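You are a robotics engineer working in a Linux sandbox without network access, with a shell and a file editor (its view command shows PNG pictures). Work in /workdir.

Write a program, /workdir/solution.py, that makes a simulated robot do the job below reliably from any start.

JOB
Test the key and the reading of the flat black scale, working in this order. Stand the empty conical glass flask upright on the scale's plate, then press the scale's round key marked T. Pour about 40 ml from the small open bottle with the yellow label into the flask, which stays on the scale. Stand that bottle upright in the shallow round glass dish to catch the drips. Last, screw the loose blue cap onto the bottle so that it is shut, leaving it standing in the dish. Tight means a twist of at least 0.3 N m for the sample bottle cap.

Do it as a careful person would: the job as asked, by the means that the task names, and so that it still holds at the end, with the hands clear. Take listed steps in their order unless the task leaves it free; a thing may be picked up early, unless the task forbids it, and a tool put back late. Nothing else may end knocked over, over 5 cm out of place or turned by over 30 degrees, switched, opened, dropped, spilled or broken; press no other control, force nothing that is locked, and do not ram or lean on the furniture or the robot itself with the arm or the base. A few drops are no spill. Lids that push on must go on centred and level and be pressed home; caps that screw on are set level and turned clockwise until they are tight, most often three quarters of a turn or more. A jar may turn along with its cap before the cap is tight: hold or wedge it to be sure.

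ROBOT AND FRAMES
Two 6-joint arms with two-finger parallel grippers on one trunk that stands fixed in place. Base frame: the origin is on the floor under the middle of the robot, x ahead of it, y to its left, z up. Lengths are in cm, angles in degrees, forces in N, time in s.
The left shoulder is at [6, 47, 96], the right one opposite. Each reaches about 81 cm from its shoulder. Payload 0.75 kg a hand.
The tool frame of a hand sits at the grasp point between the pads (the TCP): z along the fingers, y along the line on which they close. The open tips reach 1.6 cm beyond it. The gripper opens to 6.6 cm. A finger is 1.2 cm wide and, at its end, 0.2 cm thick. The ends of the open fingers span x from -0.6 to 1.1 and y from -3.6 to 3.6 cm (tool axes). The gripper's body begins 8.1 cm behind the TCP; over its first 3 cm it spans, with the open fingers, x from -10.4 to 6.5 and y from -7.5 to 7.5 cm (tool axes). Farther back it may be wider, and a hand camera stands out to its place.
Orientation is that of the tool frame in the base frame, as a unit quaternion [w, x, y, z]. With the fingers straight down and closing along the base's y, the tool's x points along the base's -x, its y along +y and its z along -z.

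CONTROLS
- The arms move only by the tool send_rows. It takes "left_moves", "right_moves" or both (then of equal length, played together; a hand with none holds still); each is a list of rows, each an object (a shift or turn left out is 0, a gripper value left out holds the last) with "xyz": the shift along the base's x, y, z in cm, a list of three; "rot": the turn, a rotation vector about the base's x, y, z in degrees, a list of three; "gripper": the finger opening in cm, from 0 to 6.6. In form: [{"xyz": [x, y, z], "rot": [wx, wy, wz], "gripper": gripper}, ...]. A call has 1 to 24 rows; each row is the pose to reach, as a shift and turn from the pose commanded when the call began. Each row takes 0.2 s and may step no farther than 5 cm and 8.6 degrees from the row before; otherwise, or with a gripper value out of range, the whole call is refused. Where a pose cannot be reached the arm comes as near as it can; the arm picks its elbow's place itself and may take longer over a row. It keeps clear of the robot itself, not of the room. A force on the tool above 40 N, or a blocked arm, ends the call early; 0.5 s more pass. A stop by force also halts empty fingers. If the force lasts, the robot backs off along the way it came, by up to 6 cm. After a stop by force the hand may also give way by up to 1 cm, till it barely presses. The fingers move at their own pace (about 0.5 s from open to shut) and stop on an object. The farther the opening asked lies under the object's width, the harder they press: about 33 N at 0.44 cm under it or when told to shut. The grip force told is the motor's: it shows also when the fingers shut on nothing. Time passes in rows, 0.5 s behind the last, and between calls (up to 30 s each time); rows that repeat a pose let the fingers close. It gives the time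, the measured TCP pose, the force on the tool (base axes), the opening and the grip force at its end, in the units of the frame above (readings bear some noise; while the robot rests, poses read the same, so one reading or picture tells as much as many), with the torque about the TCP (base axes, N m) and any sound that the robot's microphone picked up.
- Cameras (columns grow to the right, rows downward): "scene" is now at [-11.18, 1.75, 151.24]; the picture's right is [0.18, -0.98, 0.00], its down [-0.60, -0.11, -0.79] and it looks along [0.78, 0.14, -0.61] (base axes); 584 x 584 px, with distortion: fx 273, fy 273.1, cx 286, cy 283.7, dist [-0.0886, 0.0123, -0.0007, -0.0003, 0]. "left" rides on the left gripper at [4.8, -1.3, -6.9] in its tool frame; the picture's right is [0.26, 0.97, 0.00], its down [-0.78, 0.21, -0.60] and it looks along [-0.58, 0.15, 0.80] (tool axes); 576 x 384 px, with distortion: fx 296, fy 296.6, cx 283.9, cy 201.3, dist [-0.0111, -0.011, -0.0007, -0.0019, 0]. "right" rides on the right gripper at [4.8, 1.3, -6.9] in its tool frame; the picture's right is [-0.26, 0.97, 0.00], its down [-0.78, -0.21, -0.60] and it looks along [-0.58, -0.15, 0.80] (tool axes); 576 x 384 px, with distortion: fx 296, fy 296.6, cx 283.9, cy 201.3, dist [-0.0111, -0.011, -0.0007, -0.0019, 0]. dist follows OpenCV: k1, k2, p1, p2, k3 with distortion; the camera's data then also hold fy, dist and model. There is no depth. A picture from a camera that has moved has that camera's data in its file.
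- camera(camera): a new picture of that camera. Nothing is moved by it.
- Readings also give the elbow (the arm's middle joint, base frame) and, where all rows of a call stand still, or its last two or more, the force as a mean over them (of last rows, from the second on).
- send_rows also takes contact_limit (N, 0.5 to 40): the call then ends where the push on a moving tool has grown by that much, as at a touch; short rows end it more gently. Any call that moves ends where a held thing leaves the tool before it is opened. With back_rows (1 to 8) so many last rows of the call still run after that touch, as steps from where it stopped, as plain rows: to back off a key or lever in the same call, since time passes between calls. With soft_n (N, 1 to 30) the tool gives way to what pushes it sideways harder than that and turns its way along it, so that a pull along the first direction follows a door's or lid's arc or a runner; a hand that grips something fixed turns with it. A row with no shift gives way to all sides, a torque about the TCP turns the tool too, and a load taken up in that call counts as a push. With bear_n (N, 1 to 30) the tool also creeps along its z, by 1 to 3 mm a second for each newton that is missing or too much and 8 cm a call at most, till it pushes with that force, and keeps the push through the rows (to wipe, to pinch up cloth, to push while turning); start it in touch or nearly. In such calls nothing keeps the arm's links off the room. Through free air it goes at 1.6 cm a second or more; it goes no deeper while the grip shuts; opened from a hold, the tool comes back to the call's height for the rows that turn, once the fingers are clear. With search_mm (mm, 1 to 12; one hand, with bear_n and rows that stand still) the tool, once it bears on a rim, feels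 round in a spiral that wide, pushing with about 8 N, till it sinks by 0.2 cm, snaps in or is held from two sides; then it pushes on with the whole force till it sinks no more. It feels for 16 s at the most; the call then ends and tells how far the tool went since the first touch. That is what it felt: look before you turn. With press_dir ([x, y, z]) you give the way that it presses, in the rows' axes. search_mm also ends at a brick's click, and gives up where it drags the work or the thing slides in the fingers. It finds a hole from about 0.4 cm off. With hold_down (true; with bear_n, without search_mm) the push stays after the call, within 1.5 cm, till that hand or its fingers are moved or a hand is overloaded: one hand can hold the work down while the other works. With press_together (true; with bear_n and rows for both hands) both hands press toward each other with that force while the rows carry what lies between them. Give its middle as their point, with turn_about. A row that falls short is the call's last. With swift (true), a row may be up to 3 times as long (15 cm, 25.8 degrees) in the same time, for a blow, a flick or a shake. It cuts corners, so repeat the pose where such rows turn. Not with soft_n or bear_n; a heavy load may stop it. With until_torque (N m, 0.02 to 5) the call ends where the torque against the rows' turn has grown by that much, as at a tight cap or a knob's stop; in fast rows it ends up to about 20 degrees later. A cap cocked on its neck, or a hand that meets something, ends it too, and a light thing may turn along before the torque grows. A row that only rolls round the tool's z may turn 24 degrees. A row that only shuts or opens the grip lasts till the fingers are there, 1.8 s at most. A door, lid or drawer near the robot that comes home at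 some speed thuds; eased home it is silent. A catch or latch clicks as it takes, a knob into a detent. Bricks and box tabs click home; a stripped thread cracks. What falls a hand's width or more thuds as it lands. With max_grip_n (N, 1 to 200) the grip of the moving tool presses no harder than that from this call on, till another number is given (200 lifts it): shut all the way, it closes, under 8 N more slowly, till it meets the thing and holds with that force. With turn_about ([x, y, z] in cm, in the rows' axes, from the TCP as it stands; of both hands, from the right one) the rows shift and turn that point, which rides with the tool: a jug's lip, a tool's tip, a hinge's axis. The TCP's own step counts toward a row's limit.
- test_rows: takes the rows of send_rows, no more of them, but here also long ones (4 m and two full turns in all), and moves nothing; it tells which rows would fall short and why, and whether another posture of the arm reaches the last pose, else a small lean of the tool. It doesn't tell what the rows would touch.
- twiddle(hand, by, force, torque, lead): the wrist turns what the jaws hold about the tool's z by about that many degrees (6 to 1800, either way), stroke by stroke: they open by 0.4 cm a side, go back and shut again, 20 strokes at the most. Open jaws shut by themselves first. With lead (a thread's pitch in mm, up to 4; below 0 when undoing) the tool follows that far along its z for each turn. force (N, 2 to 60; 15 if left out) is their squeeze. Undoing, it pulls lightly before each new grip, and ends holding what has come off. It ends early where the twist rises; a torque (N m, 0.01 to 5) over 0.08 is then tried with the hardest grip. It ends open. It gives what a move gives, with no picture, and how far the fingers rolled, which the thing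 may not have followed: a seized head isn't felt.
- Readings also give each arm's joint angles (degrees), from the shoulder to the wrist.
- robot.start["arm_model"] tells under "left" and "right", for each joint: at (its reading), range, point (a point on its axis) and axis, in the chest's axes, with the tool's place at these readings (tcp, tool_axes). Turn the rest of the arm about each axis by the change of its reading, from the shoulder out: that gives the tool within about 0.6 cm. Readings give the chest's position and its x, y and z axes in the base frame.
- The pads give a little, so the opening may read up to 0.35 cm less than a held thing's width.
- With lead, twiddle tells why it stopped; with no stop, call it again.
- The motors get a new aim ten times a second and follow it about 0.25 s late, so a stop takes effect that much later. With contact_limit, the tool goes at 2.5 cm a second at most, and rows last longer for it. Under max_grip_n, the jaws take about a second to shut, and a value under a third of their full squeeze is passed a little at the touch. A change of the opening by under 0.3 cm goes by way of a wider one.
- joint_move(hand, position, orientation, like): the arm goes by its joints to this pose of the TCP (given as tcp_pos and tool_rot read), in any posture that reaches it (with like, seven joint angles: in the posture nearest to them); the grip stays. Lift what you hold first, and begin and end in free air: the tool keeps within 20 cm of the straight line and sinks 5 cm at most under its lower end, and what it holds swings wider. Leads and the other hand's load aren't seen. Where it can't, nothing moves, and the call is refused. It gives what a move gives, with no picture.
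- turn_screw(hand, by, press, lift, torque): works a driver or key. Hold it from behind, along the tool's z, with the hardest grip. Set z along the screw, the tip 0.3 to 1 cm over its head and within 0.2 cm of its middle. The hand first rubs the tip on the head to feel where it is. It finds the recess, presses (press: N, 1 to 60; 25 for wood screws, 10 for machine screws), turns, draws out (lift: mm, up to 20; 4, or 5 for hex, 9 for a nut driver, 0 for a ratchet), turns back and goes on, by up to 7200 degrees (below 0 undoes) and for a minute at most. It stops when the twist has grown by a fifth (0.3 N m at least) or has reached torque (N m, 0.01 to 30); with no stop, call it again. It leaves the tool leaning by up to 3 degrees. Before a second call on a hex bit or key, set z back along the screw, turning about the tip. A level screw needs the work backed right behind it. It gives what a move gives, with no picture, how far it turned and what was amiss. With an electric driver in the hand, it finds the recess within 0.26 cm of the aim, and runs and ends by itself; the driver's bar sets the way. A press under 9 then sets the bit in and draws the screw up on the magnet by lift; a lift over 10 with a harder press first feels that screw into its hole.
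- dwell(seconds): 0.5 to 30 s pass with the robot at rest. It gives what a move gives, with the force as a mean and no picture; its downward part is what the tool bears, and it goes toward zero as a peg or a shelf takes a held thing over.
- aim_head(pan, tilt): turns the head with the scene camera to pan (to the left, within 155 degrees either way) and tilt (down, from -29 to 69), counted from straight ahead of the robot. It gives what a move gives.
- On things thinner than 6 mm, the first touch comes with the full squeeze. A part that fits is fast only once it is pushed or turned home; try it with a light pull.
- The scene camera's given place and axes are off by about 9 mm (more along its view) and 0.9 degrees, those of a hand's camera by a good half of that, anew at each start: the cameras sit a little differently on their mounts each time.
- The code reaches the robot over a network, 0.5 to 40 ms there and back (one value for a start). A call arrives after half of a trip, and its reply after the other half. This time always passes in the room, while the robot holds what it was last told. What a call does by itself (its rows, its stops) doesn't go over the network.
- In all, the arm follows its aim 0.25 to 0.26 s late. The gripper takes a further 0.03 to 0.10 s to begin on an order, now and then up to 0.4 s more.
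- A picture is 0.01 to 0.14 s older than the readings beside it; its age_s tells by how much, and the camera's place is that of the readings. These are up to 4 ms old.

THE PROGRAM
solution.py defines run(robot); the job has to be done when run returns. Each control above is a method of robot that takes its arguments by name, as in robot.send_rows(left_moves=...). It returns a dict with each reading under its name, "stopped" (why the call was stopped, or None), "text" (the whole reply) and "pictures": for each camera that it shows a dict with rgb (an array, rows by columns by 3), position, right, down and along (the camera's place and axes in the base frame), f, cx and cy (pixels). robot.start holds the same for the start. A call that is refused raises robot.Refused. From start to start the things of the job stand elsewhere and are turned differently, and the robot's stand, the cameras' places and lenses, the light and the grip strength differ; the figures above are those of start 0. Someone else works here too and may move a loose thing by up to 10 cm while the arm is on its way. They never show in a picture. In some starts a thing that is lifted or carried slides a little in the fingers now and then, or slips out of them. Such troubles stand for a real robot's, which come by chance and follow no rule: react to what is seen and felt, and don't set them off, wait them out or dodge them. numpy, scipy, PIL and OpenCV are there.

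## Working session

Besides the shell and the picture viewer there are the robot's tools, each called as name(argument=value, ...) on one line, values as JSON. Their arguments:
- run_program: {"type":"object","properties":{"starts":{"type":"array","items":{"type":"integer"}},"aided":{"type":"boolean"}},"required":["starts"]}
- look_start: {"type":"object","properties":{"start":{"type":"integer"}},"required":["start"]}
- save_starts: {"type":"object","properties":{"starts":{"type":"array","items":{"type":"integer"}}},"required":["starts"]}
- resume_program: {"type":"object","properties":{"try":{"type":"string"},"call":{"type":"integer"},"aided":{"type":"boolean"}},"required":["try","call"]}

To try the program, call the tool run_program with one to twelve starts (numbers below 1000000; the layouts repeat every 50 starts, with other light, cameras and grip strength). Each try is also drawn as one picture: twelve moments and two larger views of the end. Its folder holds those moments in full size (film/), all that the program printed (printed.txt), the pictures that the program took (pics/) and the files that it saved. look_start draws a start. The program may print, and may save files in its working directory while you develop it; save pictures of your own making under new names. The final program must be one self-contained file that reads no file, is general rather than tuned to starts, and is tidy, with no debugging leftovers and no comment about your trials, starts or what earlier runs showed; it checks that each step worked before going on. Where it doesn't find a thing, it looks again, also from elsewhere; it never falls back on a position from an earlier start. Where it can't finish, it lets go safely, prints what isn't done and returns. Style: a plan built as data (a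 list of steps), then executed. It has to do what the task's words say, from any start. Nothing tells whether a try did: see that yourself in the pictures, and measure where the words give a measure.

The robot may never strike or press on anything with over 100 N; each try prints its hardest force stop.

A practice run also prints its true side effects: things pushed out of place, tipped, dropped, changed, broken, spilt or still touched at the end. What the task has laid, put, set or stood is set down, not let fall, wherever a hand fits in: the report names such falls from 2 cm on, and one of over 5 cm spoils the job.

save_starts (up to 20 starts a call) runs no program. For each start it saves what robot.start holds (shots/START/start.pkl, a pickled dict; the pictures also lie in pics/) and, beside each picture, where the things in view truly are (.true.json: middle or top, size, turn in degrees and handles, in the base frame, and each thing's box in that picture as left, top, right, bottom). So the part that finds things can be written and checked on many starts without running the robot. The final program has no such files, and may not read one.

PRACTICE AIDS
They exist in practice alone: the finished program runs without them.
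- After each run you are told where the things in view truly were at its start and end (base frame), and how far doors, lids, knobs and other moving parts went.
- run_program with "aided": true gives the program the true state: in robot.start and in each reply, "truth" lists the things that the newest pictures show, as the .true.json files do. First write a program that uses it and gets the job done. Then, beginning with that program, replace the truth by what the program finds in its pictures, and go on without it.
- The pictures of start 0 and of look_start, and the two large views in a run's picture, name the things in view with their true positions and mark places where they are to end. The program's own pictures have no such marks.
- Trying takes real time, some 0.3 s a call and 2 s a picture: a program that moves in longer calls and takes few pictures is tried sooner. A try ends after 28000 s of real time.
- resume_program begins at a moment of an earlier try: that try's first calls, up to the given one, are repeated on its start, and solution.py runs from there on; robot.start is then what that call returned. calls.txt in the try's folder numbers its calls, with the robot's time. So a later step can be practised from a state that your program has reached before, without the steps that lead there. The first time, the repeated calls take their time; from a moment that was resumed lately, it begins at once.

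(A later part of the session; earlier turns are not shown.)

run_program(starts=[40,41,42,43,44,45,46,47,48,49])

```text
start 40: the program ran to its end; ended at 347 s after 245 calls; force stops 0; side effects: none; picture: runs/046_start40/film.png
truly, at the start (base frame, cm): conical flask middle [37.9, 15.0, 97.2], turned 78.0 degrees; bench scale pan top [45.8, 0.0, 91.8], turned -90.0 degrees; bench scale tare button middle [35.4, -5.5, 91.9], slid to -0.0 (shut 0.0, open 0.2); sample bottle middle [50.7, -17.3, 94.7], turned 73.0 degrees; glass dish middle [35.0, -19.5, 90.7], turned -180.0 degrees; hood light switch middle [45.9, 45.0, 130.0], turned to 14.0 degrees (shut -14.0, open 14.0); fan switch middle [45.9, 45.0, 137.0], turned to 14.0 degrees (shut -14.0, open 14.0); memory module middle [63.8, -45.9, 93.3], turned -116.0 degrees; memory module middle [62.9, -42.8, 91.9], turned -116.0 degrees; memory module middle [63.5, -44.0, 91.9], turned -116.0 degrees; memory module middle [64.9, -46.3, 92.0], turned -116.0 degrees; white vent plug middle [70.0, -45.0, 101.4], turned -90.0 degrees; slotted board rack middle [64.4, -44.7, 91.5], turned -116.0 degrees; white vent plug middle [70.8, -50.2, 103.4], turned -90.0 degrees; bluish PTFE tubing middle [71.9, -43.5, 105.7]; flow cell middle [66.8, -57.8, 94.3], turned -112.0 degrees
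truly, at the end (base frame, cm): conical flask middle [40.7, 12.5, 98.1], turned 91.0 degrees; bench scale pan top [45.8, 0.0, 91.8], turned -90.0 degrees; bench scale tare button middle [35.4, -5.5, 91.9], slid to -0.0 (shut 0.0, open 0.2); sample bottle middle [50.7, -17.3, 94.7], turned 73.0 degrees; glass dish middle [35.0, -19.5, 90.7], turned -180.0 degrees; hood light switch middle [45.9, 45.0, 130.0], turned to 14.0 degrees (shut -14.0, open 14.0); fan switch middle [45.9, 45.0, 137.0], turned to 14.0 degrees (shut -14.0, open 14.0); sample bottle cap middle [27.5, -5.0, 91.2], turned -90.0 degrees; waste bottle cap middle [66.5, 21.5, 106.4], turned -90.0 degrees; memory module middle [62.9, -42.8, 91.9], turned -116.0 degrees; bench scale middle [44.0, 0.0, 90.9], turned -90.0 degrees; waste bottle middle [66.5, 21.5, 98.6], turned -90.0 degrees; memory module middle [63.5, -44.0, 91.9], turned -116.0 degrees; memory module middle [63.8, -45.9, 93.3], turned -116.0 degrees; wash bottle middle [67.6, 32.5, 100.5], turned -30.0 degrees; memory module middle [61.2, -14.5, 90.5], turned -85.0 degrees
truly, parts that move: bench scale tare button slides from 0 (shut) to 2 (open) mm: -0 at the start, -0 to -0 on the way, -0 at the end; hood light switch turns from -14 (shut) to 14 (open) degrees: 14 at the start, 14 to 14 on the way, 14 at the end; fan switch turns from -14 (shut) to 14 (open) degrees: 14 at the start, 14 to 14 on the way, 14 at the end
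Could not stand the flask on the scale: the left arm stopped in row 11 (left hand): the held thing left the tool; the commanded pose is now the measured one.
Could not stand the flask on the scale: the flask is not to be seen.
Could not stand the flask on the scale: the flask is not to be seen.
Could not stand the flask on the scale: the flask is not to be seen.
Could not stand the flask on the scale: the flask is not to be seen.
Could not stand the flask on the scale: the flask is not to be seen.
Not done: stand the flask on the scale; press the key marked T; pour about 40 ml into the flask; stand the bottle in the dish; set the cap on the bottle; bring the dish within reach of both hands; screw the cap tight; push the dish back to its place; look the work over; move the hands clear.

start 41: the program ran to its end; ended at 498 s after 328 calls; force stops 0; side effects: none; picture: runs/046_start41/film.png
truly, at the start (base frame, cm): conical flask middle [47.6, 34.4, 97.2], turned 103.0 degrees; bench scale pan top [55.8, 5.0, 91.8], turned -90.0 degrees; bench scale tare button middle [45.4, -0.5, 91.9], slid to -0.0 (shut 0.0, open 0.2); sample bottle middle [56.7, -20.9, 94.7], turned 158.0 degrees; glass dish middle [54.4, -9.4, 90.7], turned -103.0 degrees; hood light switch middle [55.9, 50.0, 130.0], turned to 14.0 degrees (shut -14.0, open 14.0); fan switch middle [55.9, 50.0, 137.0], turned to 14.0 degrees (shut -14.0, open 14.0)
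truly, at the end (base frame, cm): conical flask middle [53.1, 2.6, 99.0], turned 70.0 degrees; bench scale pan top [55.8, 5.0, 91.8], turned -90.0 degrees; bench scale tare button middle [45.4, -0.5, 91.9], slid to -0.0 (shut 0.0, open 0.2); sample bottle middle [55.0, -9.6, 95.1], turned 173.0 degrees; glass dish middle [54.4, -9.4, 90.7], turned -103.0 degrees; hood light switch middle [55.9, 50.0, 130.0], turned to 14.0 degrees (shut -14.0, open 14.0); fan switch middle [55.9, 50.0, 137.0], turned to 14.0 degrees (shut -14.0, open 14.0); sample bottle cap middle [38.1, 0.2, 91.2], turned -98.0 degrees; waste bottle cap middle [76.5, 26.5, 106.4], turned -90.0 degrees; memory module middle [72.9, -37.8, 91.9], turned -116.0 degrees; bench scale middle [54.0, 5.0, 90.9], turned -90.0 degrees; waste bottle middle [76.5, 26.5, 98.6], turned -90.0 degrees; memory module middle [73.5, -39.0, 91.9], turned -116.0 degrees; memory module middle [73.8, -40.9, 93.3], turned -116.0 degrees; wash bottle middle [77.6, 37.5, 100.5], turned -30.0 degrees; memory module middle [71.2, -9.5, 90.5], turned -85.0 degrees
truly, parts that move: bench scale tare button slides from 0 (shut) to 2 (open) mm: -0 at the start, -0 to 1.6 on the way, -0 at the end; hood light switch turns from -14 (shut) to 14 (open) degrees: 14 at the start, 14 to 14 on the way, 14 at the end; fan switch turns from -14 (shut) to 14 (open) degrees: 14 at the start, 14 to 14 on the way, 14 at the end; stirrer speed dial turns from 0 (shut) to 270 (open) degrees: 0 at the start, 0 to 0 on the way, 0 at the end
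The scale shows 40 g.
Could not set the cap on the bottle: the bottle is not to be seen.
Could not set the cap on the bottle: the bottle is not to be seen.
Could not set the cap on the bottle: the bottle is not to be seen.
Could not set the cap on the bottle: the cap has slid in the fingers.
Could not set the cap on the bottle: the bottle is not to be seen.
Could not set the cap on the bottle: the bottle is not to be seen.
Not done: set the cap on the bottle; bring the dish within reach of both hands; screw the cap tight; push the dish back to its place; look the work over; move the hands clear.

start 42: the program ran to its end; ended at 579 s after 345 calls; force stops 0; side effects: none; picture: runs/046_start42/film.png
truly, at the start (base frame, cm): conical flask middle [50.9, 20.1, 97.2], turned 4.0 degrees; bench scale pan top [60.8, 0.0, 91.8], turned -90.0 degrees; bench scale tare button middle [50.4, -5.5, 91.9], slid to -0.0 (shut 0.0, open 0.2); sample bottle middle [65.7, -21.7, 94.7], turned -90.0 degrees; glass dish middle [47.3, -26.5, 90.7], turned -164.0 degrees; hood light switch middle [60.9, 45.0, 130.0], turned to 14.0 degrees (shut -14.0, open 14.0); fan switch middle [60.9, 45.0, 137.0], turned to 14.0 degrees (shut -14.0, open 14.0)
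truly, at the end (base frame, cm): conical flask middle [58.2, -1.9, 99.0], turned -5.0 degrees; bench scale pan top [60.8, 0.0, 91.8], turned -90.0 degrees; bench scale tare button middle [50.4, -5.5, 91.9], slid to -0.0 (shut 0.0, open 0.2); sample bottle middle [47.9, -26.3, 95.1], turned -88.0 degrees; glass dish middle [47.6, -25.7, 90.7], turned -163.0 degrees; sample bottle cap middle [47.9, -26.3, 98.9], turned -103.0 degrees; hood light switch middle [60.9, 45.0, 130.0], turned to 14.0 degrees (shut -14.0, open 14.0); fan switch middle [60.9, 45.0, 137.0], turned to 14.0 degrees (shut -14.0, open 14.0); waste bottle cap middle [81.5, 21.5, 106.4], turned -90.0 degrees; memory module middle [77.9, -42.8, 91.9], turned -116.0 degrees; bench scale middle [59.0, 0.0, 90.9], turned -90.0 degrees; memory module middle [78.5, -44.0, 91.9], turned -116.0 degrees; memory module middle [78.8, -45.9, 93.3], turned -116.0 degrees; waste bottle middle [81.5, 21.5, 98.6], turned -90.0 degrees; memory module middle [76.2, -14.5, 90.5], turned -85.0 degrees; wash bottle middle [82.6, 32.5, 100.5], turned -30.0 degrees
truly, parts that move: bench scale tare button slides from 0 (shut) to 2 (open) mm: -0 at the start, -0 to 1.7 on the way, -0 at the end; hood light switch turns from -14 (shut) to 14 (open) degrees: 14 at the start, 14 to 14 on the way, 14 at the end; fan switch turns from -14 (shut) to 14 (open) degrees: 14 at the start, 14 to 14 on the way, 14 at the end; right waste cupboard door turns from 0 (shut) to 108 (open) degrees: 0 at the start, 0 to 0 on the way, 0 at the end
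The scale shows 40 g.
The cap is tight after 350 degrees; the wrist reads 0.55 N m.
The flask stands on the scale, which shows 40 g.
The job is done.

start 43: the program ran to its end; ended at 528 s after 311 calls; force stops 0; side effects: none; picture: runs/046_start43/film.png
truly, at the start (base frame, cm): conical flask middle [44.7, 33.6, 97.2], turned -164.0 degrees; bench scale pan top [45.8, 10.0, 91.8], turned -90.0 degrees; bench scale tare button middle [35.4, 4.5, 91.9], slid to -0.0 (shut 0.0, open 0.2); sample bottle middle [49.4, -17.3, 94.7], turned 169.0 degrees; glass dish middle [30.4, -5.4, 90.7], turned 76.0 degrees; hood light switch middle [45.9, 55.0, 130.0], turned to 14.0 degrees (shut -14.0, open 14.0); fan switch middle [45.9, 55.0, 137.0], turned to 14.0 degrees (shut -14.0, open 14.0); waste bottle cap middle [66.5, 31.5, 106.4], turned -90.0 degrees; memory module middle [63.8, -35.9, 93.3], turned -116.0 degrees; flow cell middle [66.8, -47.8, 94.3], turned -112.0 degrees; laptop memory module middle [58.6, -65.7, 90.5], turned 72.0 degrees; thin PTFE tubing middle [68.2, -52.7, 97.2]; memory module middle [60.1, -64.0, 90.2], turned -99.0 degrees; memory module middle [62.9, -32.8, 91.9], turned -116.0 degrees; memory module middle [63.5, -34.0, 91.9], turned -116.0 degrees; white vent plug middle [70.8, -40.2, 103.4], turned -90.0 degrees
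truly, at the end (base frame, cm): conical flask middle [45.3, 9.1, 99.0], turned 172.0 degrees; bench scale pan top [45.8, 10.0, 91.8], turned -90.0 degrees; bench scale tare button middle [35.4, 4.5, 91.9], slid to -0.0 (shut 0.0, open 0.2); sample bottle middle [30.9, -4.9, 95.1], turned 175.0 degrees; glass dish middle [31.4, -5.3, 90.7], turned 76.0 degrees; sample bottle cap middle [30.9, -4.9, 98.9], turned -55.0 degrees; hood light switch middle [45.9, 55.0, 130.0], turned to 14.0 degrees (shut -14.0, open 14.0); fan switch middle [45.9, 55.0, 137.0], turned to 14.0 degrees (shut -14.0, open 14.0); waste bottle cap middle [66.5, 31.5, 106.4], turned -90.0 degrees; memory module middle [62.9, -32.8, 91.9], turned -116.0 degrees; bench scale middle [44.0, 10.0, 90.9], turned -90.0 degrees; memory module middle [63.5, -34.0, 91.9], turned -116.0 degrees; memory module middle [63.8, -35.9, 93.3], turned -116.0 degrees; waste bottle middle [66.5, 31.5, 98.6], turned -90.0 degrees; memory module middle [61.2, -4.5, 90.5], turned -85.0 degrees; wash bottle middle [67.6, 42.5, 100.5], turned -30.0 degrees
truly, parts that move: bench scale tare button slides from 0 (shut) to 2 (open) mm: -0 at the start, -0 to 1.5 on the way, -0 at the end; hood light switch turns from -14 (shut) to 14 (open) degrees: 14 at the start, 14 to 14 on the way, 14 at the end; fan switch turns from -14 (shut) to 14 (open) degrees: 14 at the start, 14 to 14 on the way, 14 at the end; stirrer switch turns from -14 (shut) to 14 (open) degrees: -14 at the start, -14 to -14 on the way, -14 at the end; stirrer speed dial turns from 0 (shut) to 270 (open) degrees: 0 at the start, 0 to 0 on the way, 0 at the end; right waste cupboard door turns from 0 (shut) to 108 (open) degrees: 0 at the start, 0 to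 0 on the way, 0 at the end
The scale shows 40 g.
The cap is tight after 376 degrees; the wrist reads 0.56 N m.
The flask stands on the scale, which shows 40 g.
The job is done.

start 44: the program ran to its end; ended at 587 s after 347 calls; force stops 0; side effects: none; picture: runs/046_start44/film.png
truly, at the start (base frame, cm): conical flask middle [41.8, 21.3, 97.2], turned 135.0 degrees; bench scale pan top [55.8, 5.0, 91.8], turned -90.0 degrees; sample bottle middle [58.0, -26.2, 94.7], turned 81.0 degrees; glass dish middle [48.6, -23.1, 90.7], turned -21.0 degrees; hood light switch middle [55.9, 50.0, 130.0], turned to 14.0 degrees (shut -14.0, open 14.0); fan switch middle [55.9, 50.0, 137.0], turned to 14.0 degrees (shut -14.0, open 14.0)
truly, at the end (base frame, cm): conical flask middle [53.1, 2.4, 99.0], turned 127.0 degrees; bench scale pan top [55.8, 5.0, 91.8], turned -90.0 degrees; bench scale tare button middle [45.4, -0.5, 91.9], slid to -0.0 (shut 0.0, open 0.2); sample bottle middle [49.0, -23.3, 95.1], turned 58.0 degrees; glass dish middle [48.5, -22.9, 90.7], turned -18.0 degrees; sample bottle cap middle [49.0, -23.3, 98.9], turned 177.0 degrees; hood light switch middle [55.9, 50.0, 130.0], turned to 14.0 degrees (shut -14.0, open 14.0); fan switch middle [55.9, 50.0, 137.0], turned to 14.0 degrees (shut -14.0, open 14.0); waste bottle cap middle [76.5, 26.5, 106.4], turned -90.0 degrees; memory module middle [72.9, -37.8, 91.9], turned -116.0 degrees; bench scale middle [54.0, 5.0, 90.9], turned -90.0 degrees; memory module middle [73.5, -39.0, 91.9], turned -116.0 degrees; memory module middle [73.8, -40.9, 93.3], turned -116.0 degrees; waste bottle middle [76.5, 26.5, 98.6], turned -90.0 degrees; memory module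 middle [71.2, -9.5, 90.5], turned -85.0 degrees; wash bottle middle [77.6, 37.5, 100.5], turned -30.0 degrees
truly, parts that move: hood light switch turns from -14 (shut) to 14 (open) degrees: 14 at the start, 14 to 14 on the way, 14 at the end; fan switch turns from -14 (shut) to 14 (open) degrees: 14 at the start, 14 to 14 on the way, 14 at the end; bench scale tare button slides from 0 (shut) to 2 (open) mm: -0 at the start, -0 to 2 on the way, -0 at the end; right waste cupboard door turns from 0 (shut) to 108 (open) degrees: 0 at the start, 0 to 0 on the way, 0 at the end
The scale shows 41 g.
The cap is tight after 430 degrees; the wrist reads 0.56 N m.
The flask stands on the scale, which shows 41 g.
The job is done.

start 45: the program ran to its end; ended at 495 s after 296 calls; force stops 0; side effects: none; picture: runs/046_start45/film.png
truly, at the start (base frame, cm): conical flask middle [57.4, 21.2, 97.2], turned 47.0 degrees; bench scale pan top [55.8, 5.0, 91.8], turned -90.0 degrees; bench scale tare button middle [45.4, -0.5, 91.9], slid to -0.0 (shut 0.0, open 0.2); sample bottle middle [60.5, -12.1, 94.7], turned 16.0 degrees; glass dish middle [36.8, -21.6, 90.7], turned -47.0 degrees; hood light switch middle [55.9, 50.0, 130.0], turned to 14.0 degrees (shut -14.0, open 14.0); fan switch middle [55.9, 50.0, 137.0], turned to 14.0 degrees (shut -14.0, open 14.0)
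truly, at the end (base frame, cm): conical flask middle [53.4, 2.4, 99.0], turned 29.0 degrees; bench scale pan top [55.8, 5.0, 91.8], turned -90.0 degrees; bench scale tare button middle [45.4, -0.5, 91.9], slid to -0.0 (shut 0.0, open 0.2); sample bottle middle [37.3, -21.0, 95.1], turned 26.0 degrees; glass dish middle [37.1, -21.3, 90.7], turned -48.0 degrees; sample bottle cap middle [37.3, -21.0, 98.9], turned -98.0 degrees; hood light switch middle [55.9, 50.0, 130.0], turned to 14.0 degrees (shut -14.0, open 14.0); fan switch middle [55.9, 50.0, 137.0], turned to 14.0 degrees (shut -14.0, open 14.0); waste bottle cap middle [76.5, 26.5, 106.4], turned -90.0 degrees; memory module middle [72.9, -37.8, 91.9], turned -116.0 degrees; bench scale middle [54.0, 5.0, 90.9], turned -90.0 degrees; memory module middle [73.5, -39.0, 91.9], turned -116.0 degrees; waste bottle middle [76.5, 26.5, 98.6], turned -90.0 degrees; memory module middle [73.8, -40.9, 93.3], turned -116.0 degrees; memory module middle [71.2, -9.5, 90.5], turned -85.0 degrees; wash bottle middle [77.6, 37.5, 100.5], turned -30.0 degrees
truly, parts that move: bench scale tare button slides from 0 (shut) to 2 (open) mm: -0 at the start, -0 to 1.3 on the way, -0 at the end; hood light switch turns from -14 (shut) to 14 (open) degrees: 14 at the start, 14 to 14 on the way, 14 at the end; fan switch turns from -14 (shut) to 14 (open) degrees: 14 at the start, 14 to 14 on the way, 14 at the end; stirrer speed dial turns from 0 (shut) to 270 (open) degrees: 0 at the start, 0 to 0 on the way, 0 at the end; stirrer switch turns from -14 (shut) to 14 (open) degrees: -14 at the start, -14 to -14 on the way, -14 at the end; right waste cupboard door turns from 0 (shut) to 108 (open) degrees: 0 at the start, 0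 to 0 on the way, 0 at the end
The scale shows 39 g.
The cap is tight after 353 degrees; the wrist reads 0.57 N m.
The flask stands on the scale, which shows 39 g.
The job is done.

start 46: the program ran to its end; ended at 622 s after 373 calls; force stops 0; side effects: none; picture: runs/046_start46/film.png
truly, at the start (base frame, cm): conical flask middle [50.7, 25.8, 97.2], turned -7.0 degrees; bench scale pan top [55.8, -5.0, 91.8], turned -90.0 degrees; sample bottle middle [56.7, -33.6, 94.7], turned 52.0 degrees; glass dish middle [42.2, -30.2, 90.7], turned 178.0 degrees; hood light switch middle [55.9, 40.0, 130.0], turned to 14.0 degrees (shut -14.0, open 14.0); fan switch middle [55.9, 40.0, 137.0], turned to 14.0 degrees (shut -14.0, open 14.0); sample bottle cap middle [37.5, -10.0, 91.2], turned -90.0 degrees
truly, at the end (base frame, cm): conical flask middle [55.4, -5.1, 99.0], turned -27.0 degrees; bench scale pan top [55.8, -5.0, 91.8], turned -90.0 degrees; bench scale tare button middle [45.4, -10.5, 91.9], slid to -0.0 (shut 0.0, open 0.2); sample bottle middle [42.8, -30.8, 95.1], turned 35.0 degrees; glass dish middle [42.5, -30.4, 90.7], turned 178.0 degrees; sample bottle cap middle [42.8, -30.8, 98.9], turned -108.0 degrees; hood light switch middle [55.9, 40.0, 130.0], turned to 14.0 degrees (shut -14.0, open 14.0); fan switch middle [55.9, 40.0, 137.0], turned to 14.0 degrees (shut -14.0, open 14.0); waste bottle cap middle [76.5, 16.5, 106.4], turned -90.0 degrees; memory module middle [72.9, -47.8, 91.9], turned -116.0 degrees; bench scale middle [54.0, -5.0, 90.9], turned -90.0 degrees; memory module middle [73.5, -49.0, 91.9], turned -116.0 degrees; waste bottle middle [76.5, 16.5, 98.6], turned -90.0 degrees; memory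 module middle [73.8, -50.9, 93.3], turned -116.0 degrees; wash bottle middle [77.6, 27.5, 100.5], turned -30.0 degrees; slotted board rack middle [74.4, -49.7, 91.5], turned -116.0 degrees
truly, parts that move: hood light switch turns from -14 (shut) to 14 (open) degrees: 14 at the start, 14 to 14 on the way, 14 at the end; fan switch turns from -14 (shut) to 14 (open) degrees: 14 at the start, 14 to 14 on the way, 14 at the end; bench scale tare button slides from 0 (shut) to 2 (open) mm: -0 at the start, -0 to 0.9 on the way, -0 at the end; stirrer speed dial turns from 0 (shut) to 270 (open) degrees: 0 at the start, 0 to 0 on the way, 0 at the end; stirrer switch turns from -14 (shut) to 14 (open) degrees: -14 at the start, -14 to -14 on the way, -14 at the end; right waste cupboard door turns from 0 (shut) to 108 (open) degrees: 0 at the start, 0 to 0 on the way, 0 at the end
Could not stand the flask on the scale: the left arm stopped in row 12 (left hand): the held thing left the tool; the commanded pose is now the measured one.
The scale shows 39 g.
The cap is tight after 356 degrees; the wrist reads 0.59 N m.
The flask stands on the scale, which shows 39 g.
The job is done.

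start 47: the program ran to its end; ended at 502 s after 295 calls; force stops 0; side effects: none; picture: runs/046_start47/film.png
truly, at the start (base frame, cm): conical flask middle [40.8, 28.2, 97.2], turned 50.0 degrees; bench scale pan top [50.8, 10.0, 91.8], turned -90.0 degrees; sample bottle middle [51.6, -11.4, 94.7], turned -75.0 degrees; glass dish middle [39.4, -15.1, 90.7], turned -169.0 degrees; hood light switch middle [50.9, 55.0, 130.0], turned to 14.0 degrees (shut -14.0, open 14.0); fan switch middle [50.9, 55.0, 137.0], turned to 14.0 degrees (shut -14.0, open 14.0)
truly, at the end (base frame, cm): conical flask middle [48.3, 7.4, 99.0], turned 34.0 degrees; bench scale pan top [50.8, 10.0, 91.8], turned -90.0 degrees; bench scale tare button middle [40.4, 4.5, 91.9], slid to -0.0 (shut 0.0, open 0.2); sample bottle middle [39.7, -15.1, 95.1], turned -106.0 degrees; glass dish middle [39.4, -15.1, 90.7], turned -169.0 degrees; sample bottle cap middle [39.7, -15.1, 99.0], turned -103.0 degrees; hood light switch middle [50.9, 55.0, 130.0], turned to 14.0 degrees (shut -14.0, open 14.0); fan switch middle [50.9, 55.0, 137.0], turned to 14.0 degrees (shut -14.0, open 14.0); waste bottle cap middle [71.5, 31.5, 106.4], turned -90.0 degrees; memory module middle [67.9, -32.8, 91.9], turned -116.0 degrees; bench scale middle [49.0, 10.0, 90.9], turned -90.0 degrees; memory module middle [68.5, -34.0, 91.9], turned -116.0 degrees; memory module middle [68.8, -35.9, 93.3], turned -116.0 degrees; waste bottle middle [71.5, 31.5, 98.6], turned -90.0 degrees; wash bottle middle [72.6, 42.5, 100.5], turned -30.0 degrees; memory module middle [66.2, -4.5, 90.5], turned -85.0 degrees
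truly, parts that move: hood light switch turns from -14 (shut) to 14 (open) degrees: 14 at the start, 14 to 14 on the way, 14 at the end; fan switch turns from -14 (shut) to 14 (open) degrees: 14 at the start, 14 to 14 on the way, 14 at the end; bench scale tare button slides from 0 (shut) to 2 (open) mm: -0 at the start, -0 to 2 on the way, -0 at the end; right waste cupboard door turns from 0 (shut) to 108 (open) degrees: 0 at the start, 0 to 0 on the way, 0 at the end; stirrer speed dial turns from 0 (shut) to 270 (open) degrees: 0 at the start, 0 to 0 on the way, 0 at the end
The scale shows 40 g.
The cap is tight after 357 degrees; the wrist reads 0.61 N m.
The flask stands on the scale, which shows 40 g.
The job is done.

start 48: the program ran to its end; ended at 606 s after 357 calls; force stops 0; side effects: none; picture: runs/046_start48/film.png
truly, at the start (base frame, cm): conical flask middle [49.6, 22.3, 97.2], turned 88.0 degrees; bench scale pan top [60.8, 0.0, 91.8], turned -90.0 degrees; bench scale tare button middle [50.4, -5.5, 91.9], slid to -0.0 (shut 0.0, open 0.2); sample bottle middle [59.0, -26.7, 94.7], turned 172.0 degrees; glass dish middle [44.7, -24.8, 90.7], turned 58.0 degrees; hood light switch middle [60.9, 45.0, 130.0], turned to 14.0 degrees (shut -14.0, open 14.0); fan switch middle [60.9, 45.0, 137.0], turned to 14.0 degrees (shut -14.0, open 14.0)
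truly, at the end (base frame, cm): conical flask middle [58.0, -2.3, 99.0], turned 76.0 degrees; bench scale pan top [60.8, 0.0, 91.8], turned -90.0 degrees; bench scale tare button middle [50.4, -5.5, 91.9], slid to -0.0 (shut 0.0, open 0.2); sample bottle middle [45.2, -25.0, 95.1], turned 149.0 degrees; glass dish middle [45.0, -24.7, 90.7], turned 59.0 degrees; sample bottle cap middle [45.2, -25.0, 98.9], turned -99.0 degrees; hood light switch middle [60.9, 45.0, 130.0], turned to 14.0 degrees (shut -14.0, open 14.0); fan switch middle [60.9, 45.0, 137.0], turned to 14.0 degrees (shut -14.0, open 14.0); waste bottle cap middle [81.5, 21.5, 106.4], turned -90.0 degrees; memory module middle [77.9, -42.8, 91.9], turned -116.0 degrees; bench scale middle [59.0, 0.0, 90.9], turned -90.0 degrees; memory module middle [78.5, -44.0, 91.9], turned -116.0 degrees; memory module middle [78.8, -45.9, 93.3], turned -116.0 degrees; waste bottle middle [81.5, 21.5, 98.6], turned -90.0 degrees; memory module middle [76.2, -14.5, 90.5], turned -85.0 degrees; wash bottle middle [82.6, 32.5, 100.5], turned -30.0 degrees
truly, parts that move: bench scale tare button slides from 0 (shut) to 2 (open) mm: -0 at the start, -0 to 2 on the way, -0 at the end; hood light switch turns from -14 (shut) to 14 (open) degrees: 14 at the start, 14 to 14 on the way, 14 at the end; fan switch turns from -14 (shut) to 14 (open) degrees: 14 at the start, 14 to 14 on the way, 14 at the end; right waste cupboard door turns from 0 (shut) to 108 (open) degrees: 0 at the start, 0 to 0 on the way, 0 at the end
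The scale shows 40 g.
The cap is tight after 351 degrees; the wrist reads 0.55 N m.
The flask stands on the scale, which shows 40 g.
The job is done.

start 49: the program ran to its end; ended at 550 s after 326 calls; force stops 0; side effects: none; picture: runs/046_start49/film.png
truly, at the start (base frame, cm): conical flask middle [47.3, 34.4, 97.2], turned -142.0 degrees; bench scale pan top [55.8, 5.0, 91.8], turned -90.0 degrees; sample bottle middle [52.3, -22.4, 94.7], turned -39.0 degrees; glass dish middle [41.6, -10.7, 90.7], turned 92.0 degrees; hood light switch middle [55.9, 50.0, 130.0], turned to 14.0 degrees (shut -14.0, open 14.0); fan switch middle [55.9, 50.0, 137.0], turned to 14.0 degrees (shut -14.0, open 14.0)
truly, at the end (base frame, cm): conical flask middle [53.1, 2.6, 99.0], turned -169.0 degrees; bench scale pan top [55.8, 5.0, 91.8], turned -90.0 degrees; bench scale tare button middle [45.4, -0.5, 91.9], slid to -0.0 (shut 0.0, open 0.2); sample bottle middle [41.0, -11.3, 95.1], turned -22.0 degrees; glass dish middle [41.1, -11.2, 90.7], turned 92.0 degrees; sample bottle cap middle [41.0, -11.3, 98.9], turned -46.0 degrees; hood light switch middle [55.9, 50.0, 130.0], turned to 14.0 degrees (shut -14.0, open 14.0); fan switch middle [55.9, 50.0, 137.0], turned to 14.0 degrees (shut -14.0, open 14.0); waste bottle cap middle [76.5, 26.5, 106.4], turned -90.0 degrees; memory module middle [72.9, -37.8, 91.9], turned -116.0 degrees; bench scale middle [54.0, 5.0, 90.9], turned -90.0 degrees; memory module middle [73.5, -39.0, 91.9], turned -116.0 degrees; memory module middle [73.8, -40.9, 93.3], turned -116.0 degrees; waste bottle middle [76.5, 26.5, 98.6], turned -90.0 degrees; memory module middle [71.2, -9.5, 90.5],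 turned -85.0 degrees; wash bottle middle [77.6, 37.5, 100.5], turned -30.0 degrees
truly, parts that move: hood light switch turns from -14 (shut) to 14 (open) degrees: 14 at the start, 14 to 14 on the way, 14 at the end; fan switch turns from -14 (shut) to 14 (open) degrees: 14 at the start, 14 to 14 on the way, 14 at the end; bench scale tare button slides from 0 (shut) to 2 (open) mm: -0 at the start, -0 to 1.2 on the way, -0 at the end; stirrer speed dial turns from 0 (shut) to 270 (open) degrees: 0 at the start, 0 to 0 on the way, 0 at the end; right waste cupboard door turns from 0 (shut) to 108 (open) degrees: 0 at the start, 0 to 0 on the way, 0 at the end
The scale shows 41 g.
The cap is tight after 352 degrees; the wrist reads 0.57 N m.
The flask stands on the scale, which shows 41 g.
The job is done.
```

View /workdir/runs/046_start40/film.png

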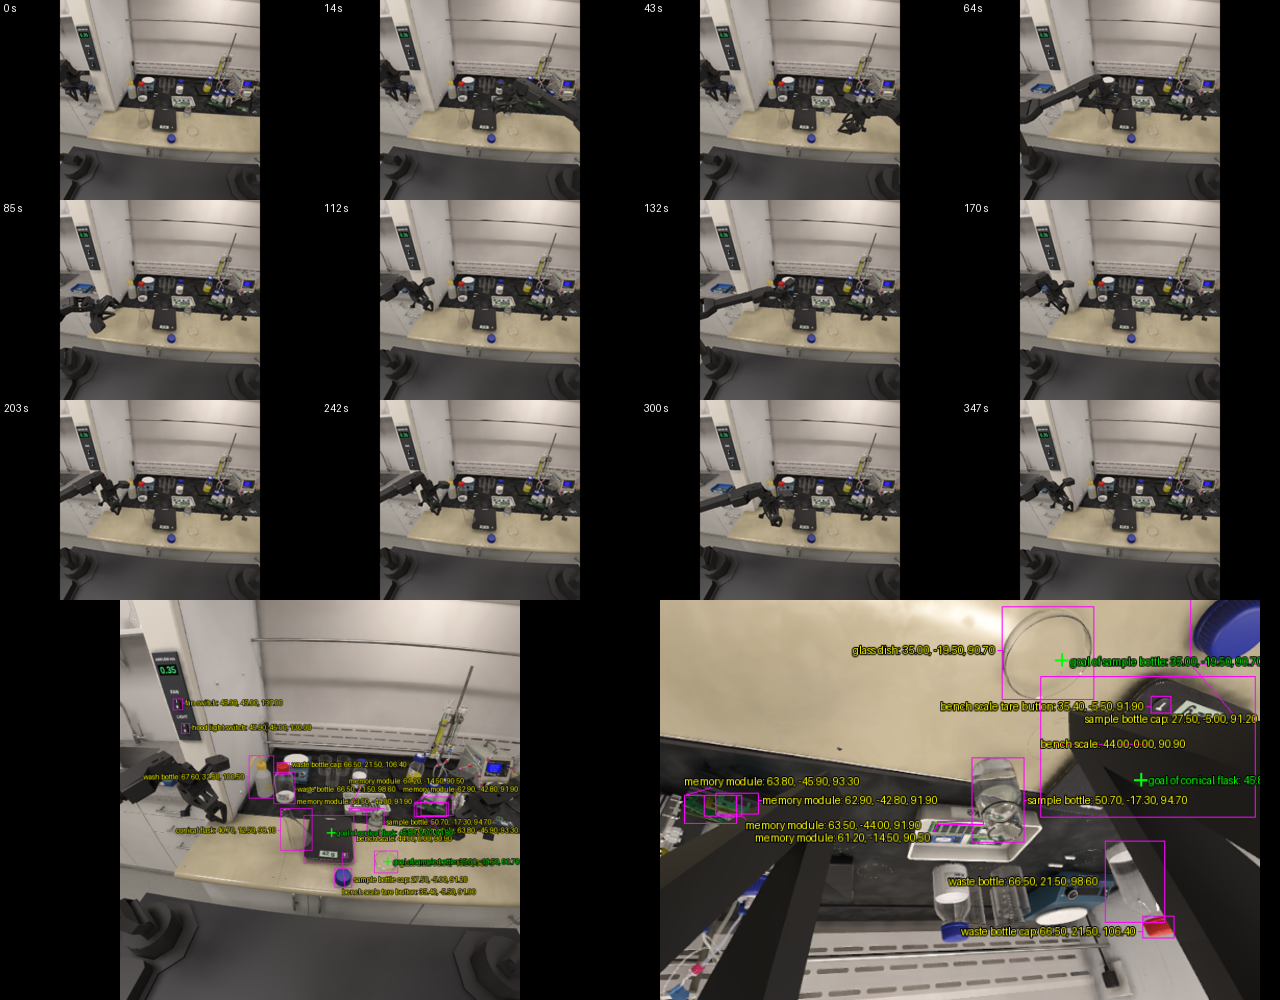

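View /workdir/runs/046_start41/film.png

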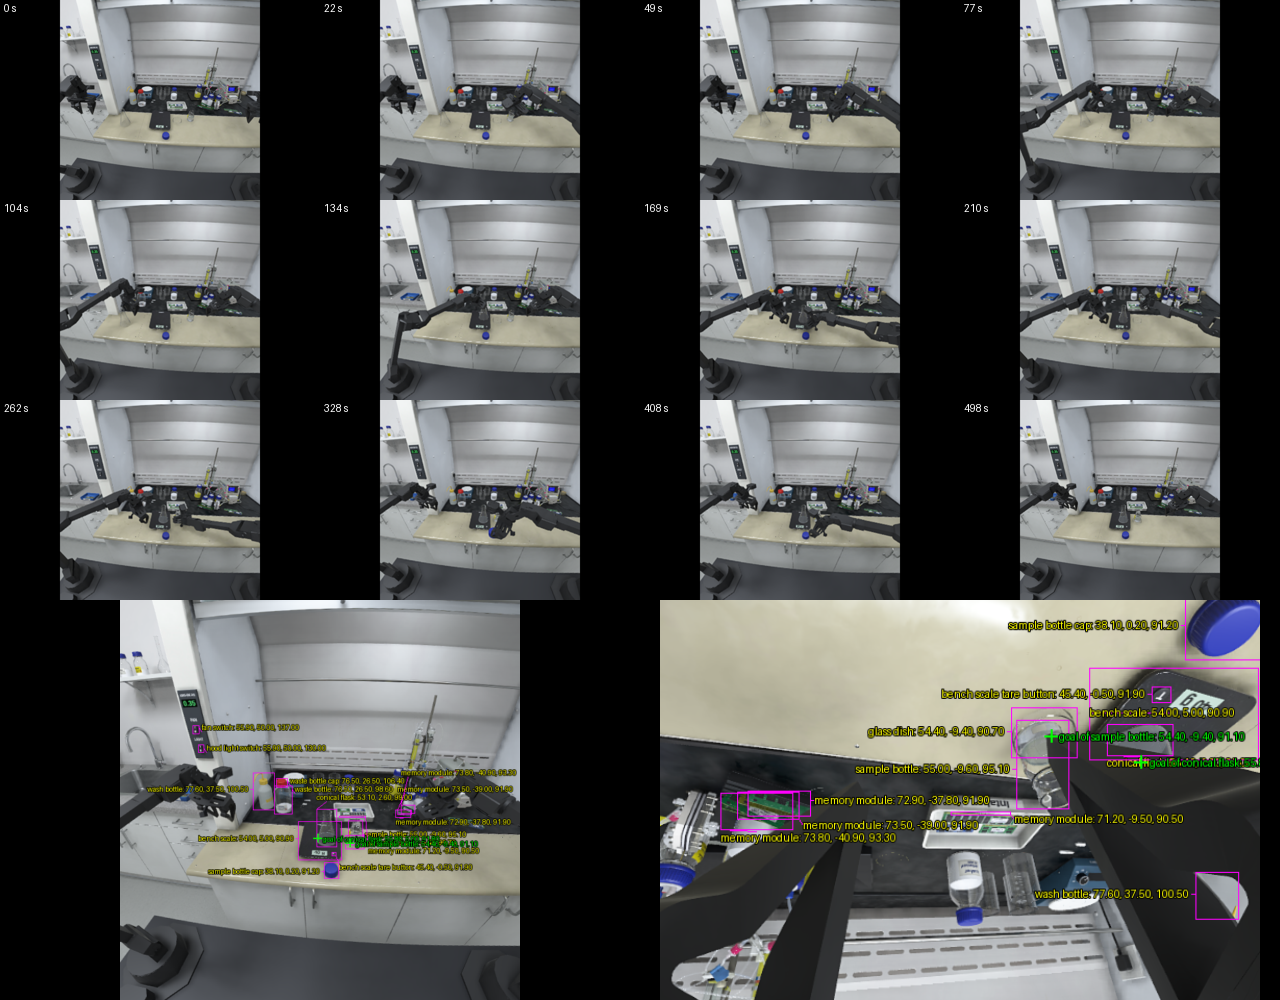

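```bash
cd /workdir; ls src; wc -l src/*; cat final.sh build.sh
```

```text
a_head.py
b_geom.py
c_view.py
c_view_display.py
d_things.py
e_arm.py
f_skills.py
g_steps.py
h_plan.py
   19 src/a_head.py
  112 src/b_geom.py
  164 src/c_view.py
   36 src/c_view_display.py
  115 src/d_things.py
  332 src/e_arm.py
  253 src/f_skills.py
  361 src/g_steps.py
   50 src/h_plan.py
 1442 total
#!/bin/sh
cd /workdir; cat src/[a-z]_*.py | grep -v 'note(' | python3 -c "
import sys,re
s=sys.stdin.read()
s=re.sub(r'\n+# -----', '\n\n\n# -----', s); s=re.sub(r'\n{4,}','\n\n\n',s)
open('solution.py','w').write(s.rstrip()+'\n')"
#!/bin/sh
cd /workdir; cat src/[a-z]_*.py "$@" > solution.py; cat src/[a-z]_*.py > sol.py
```

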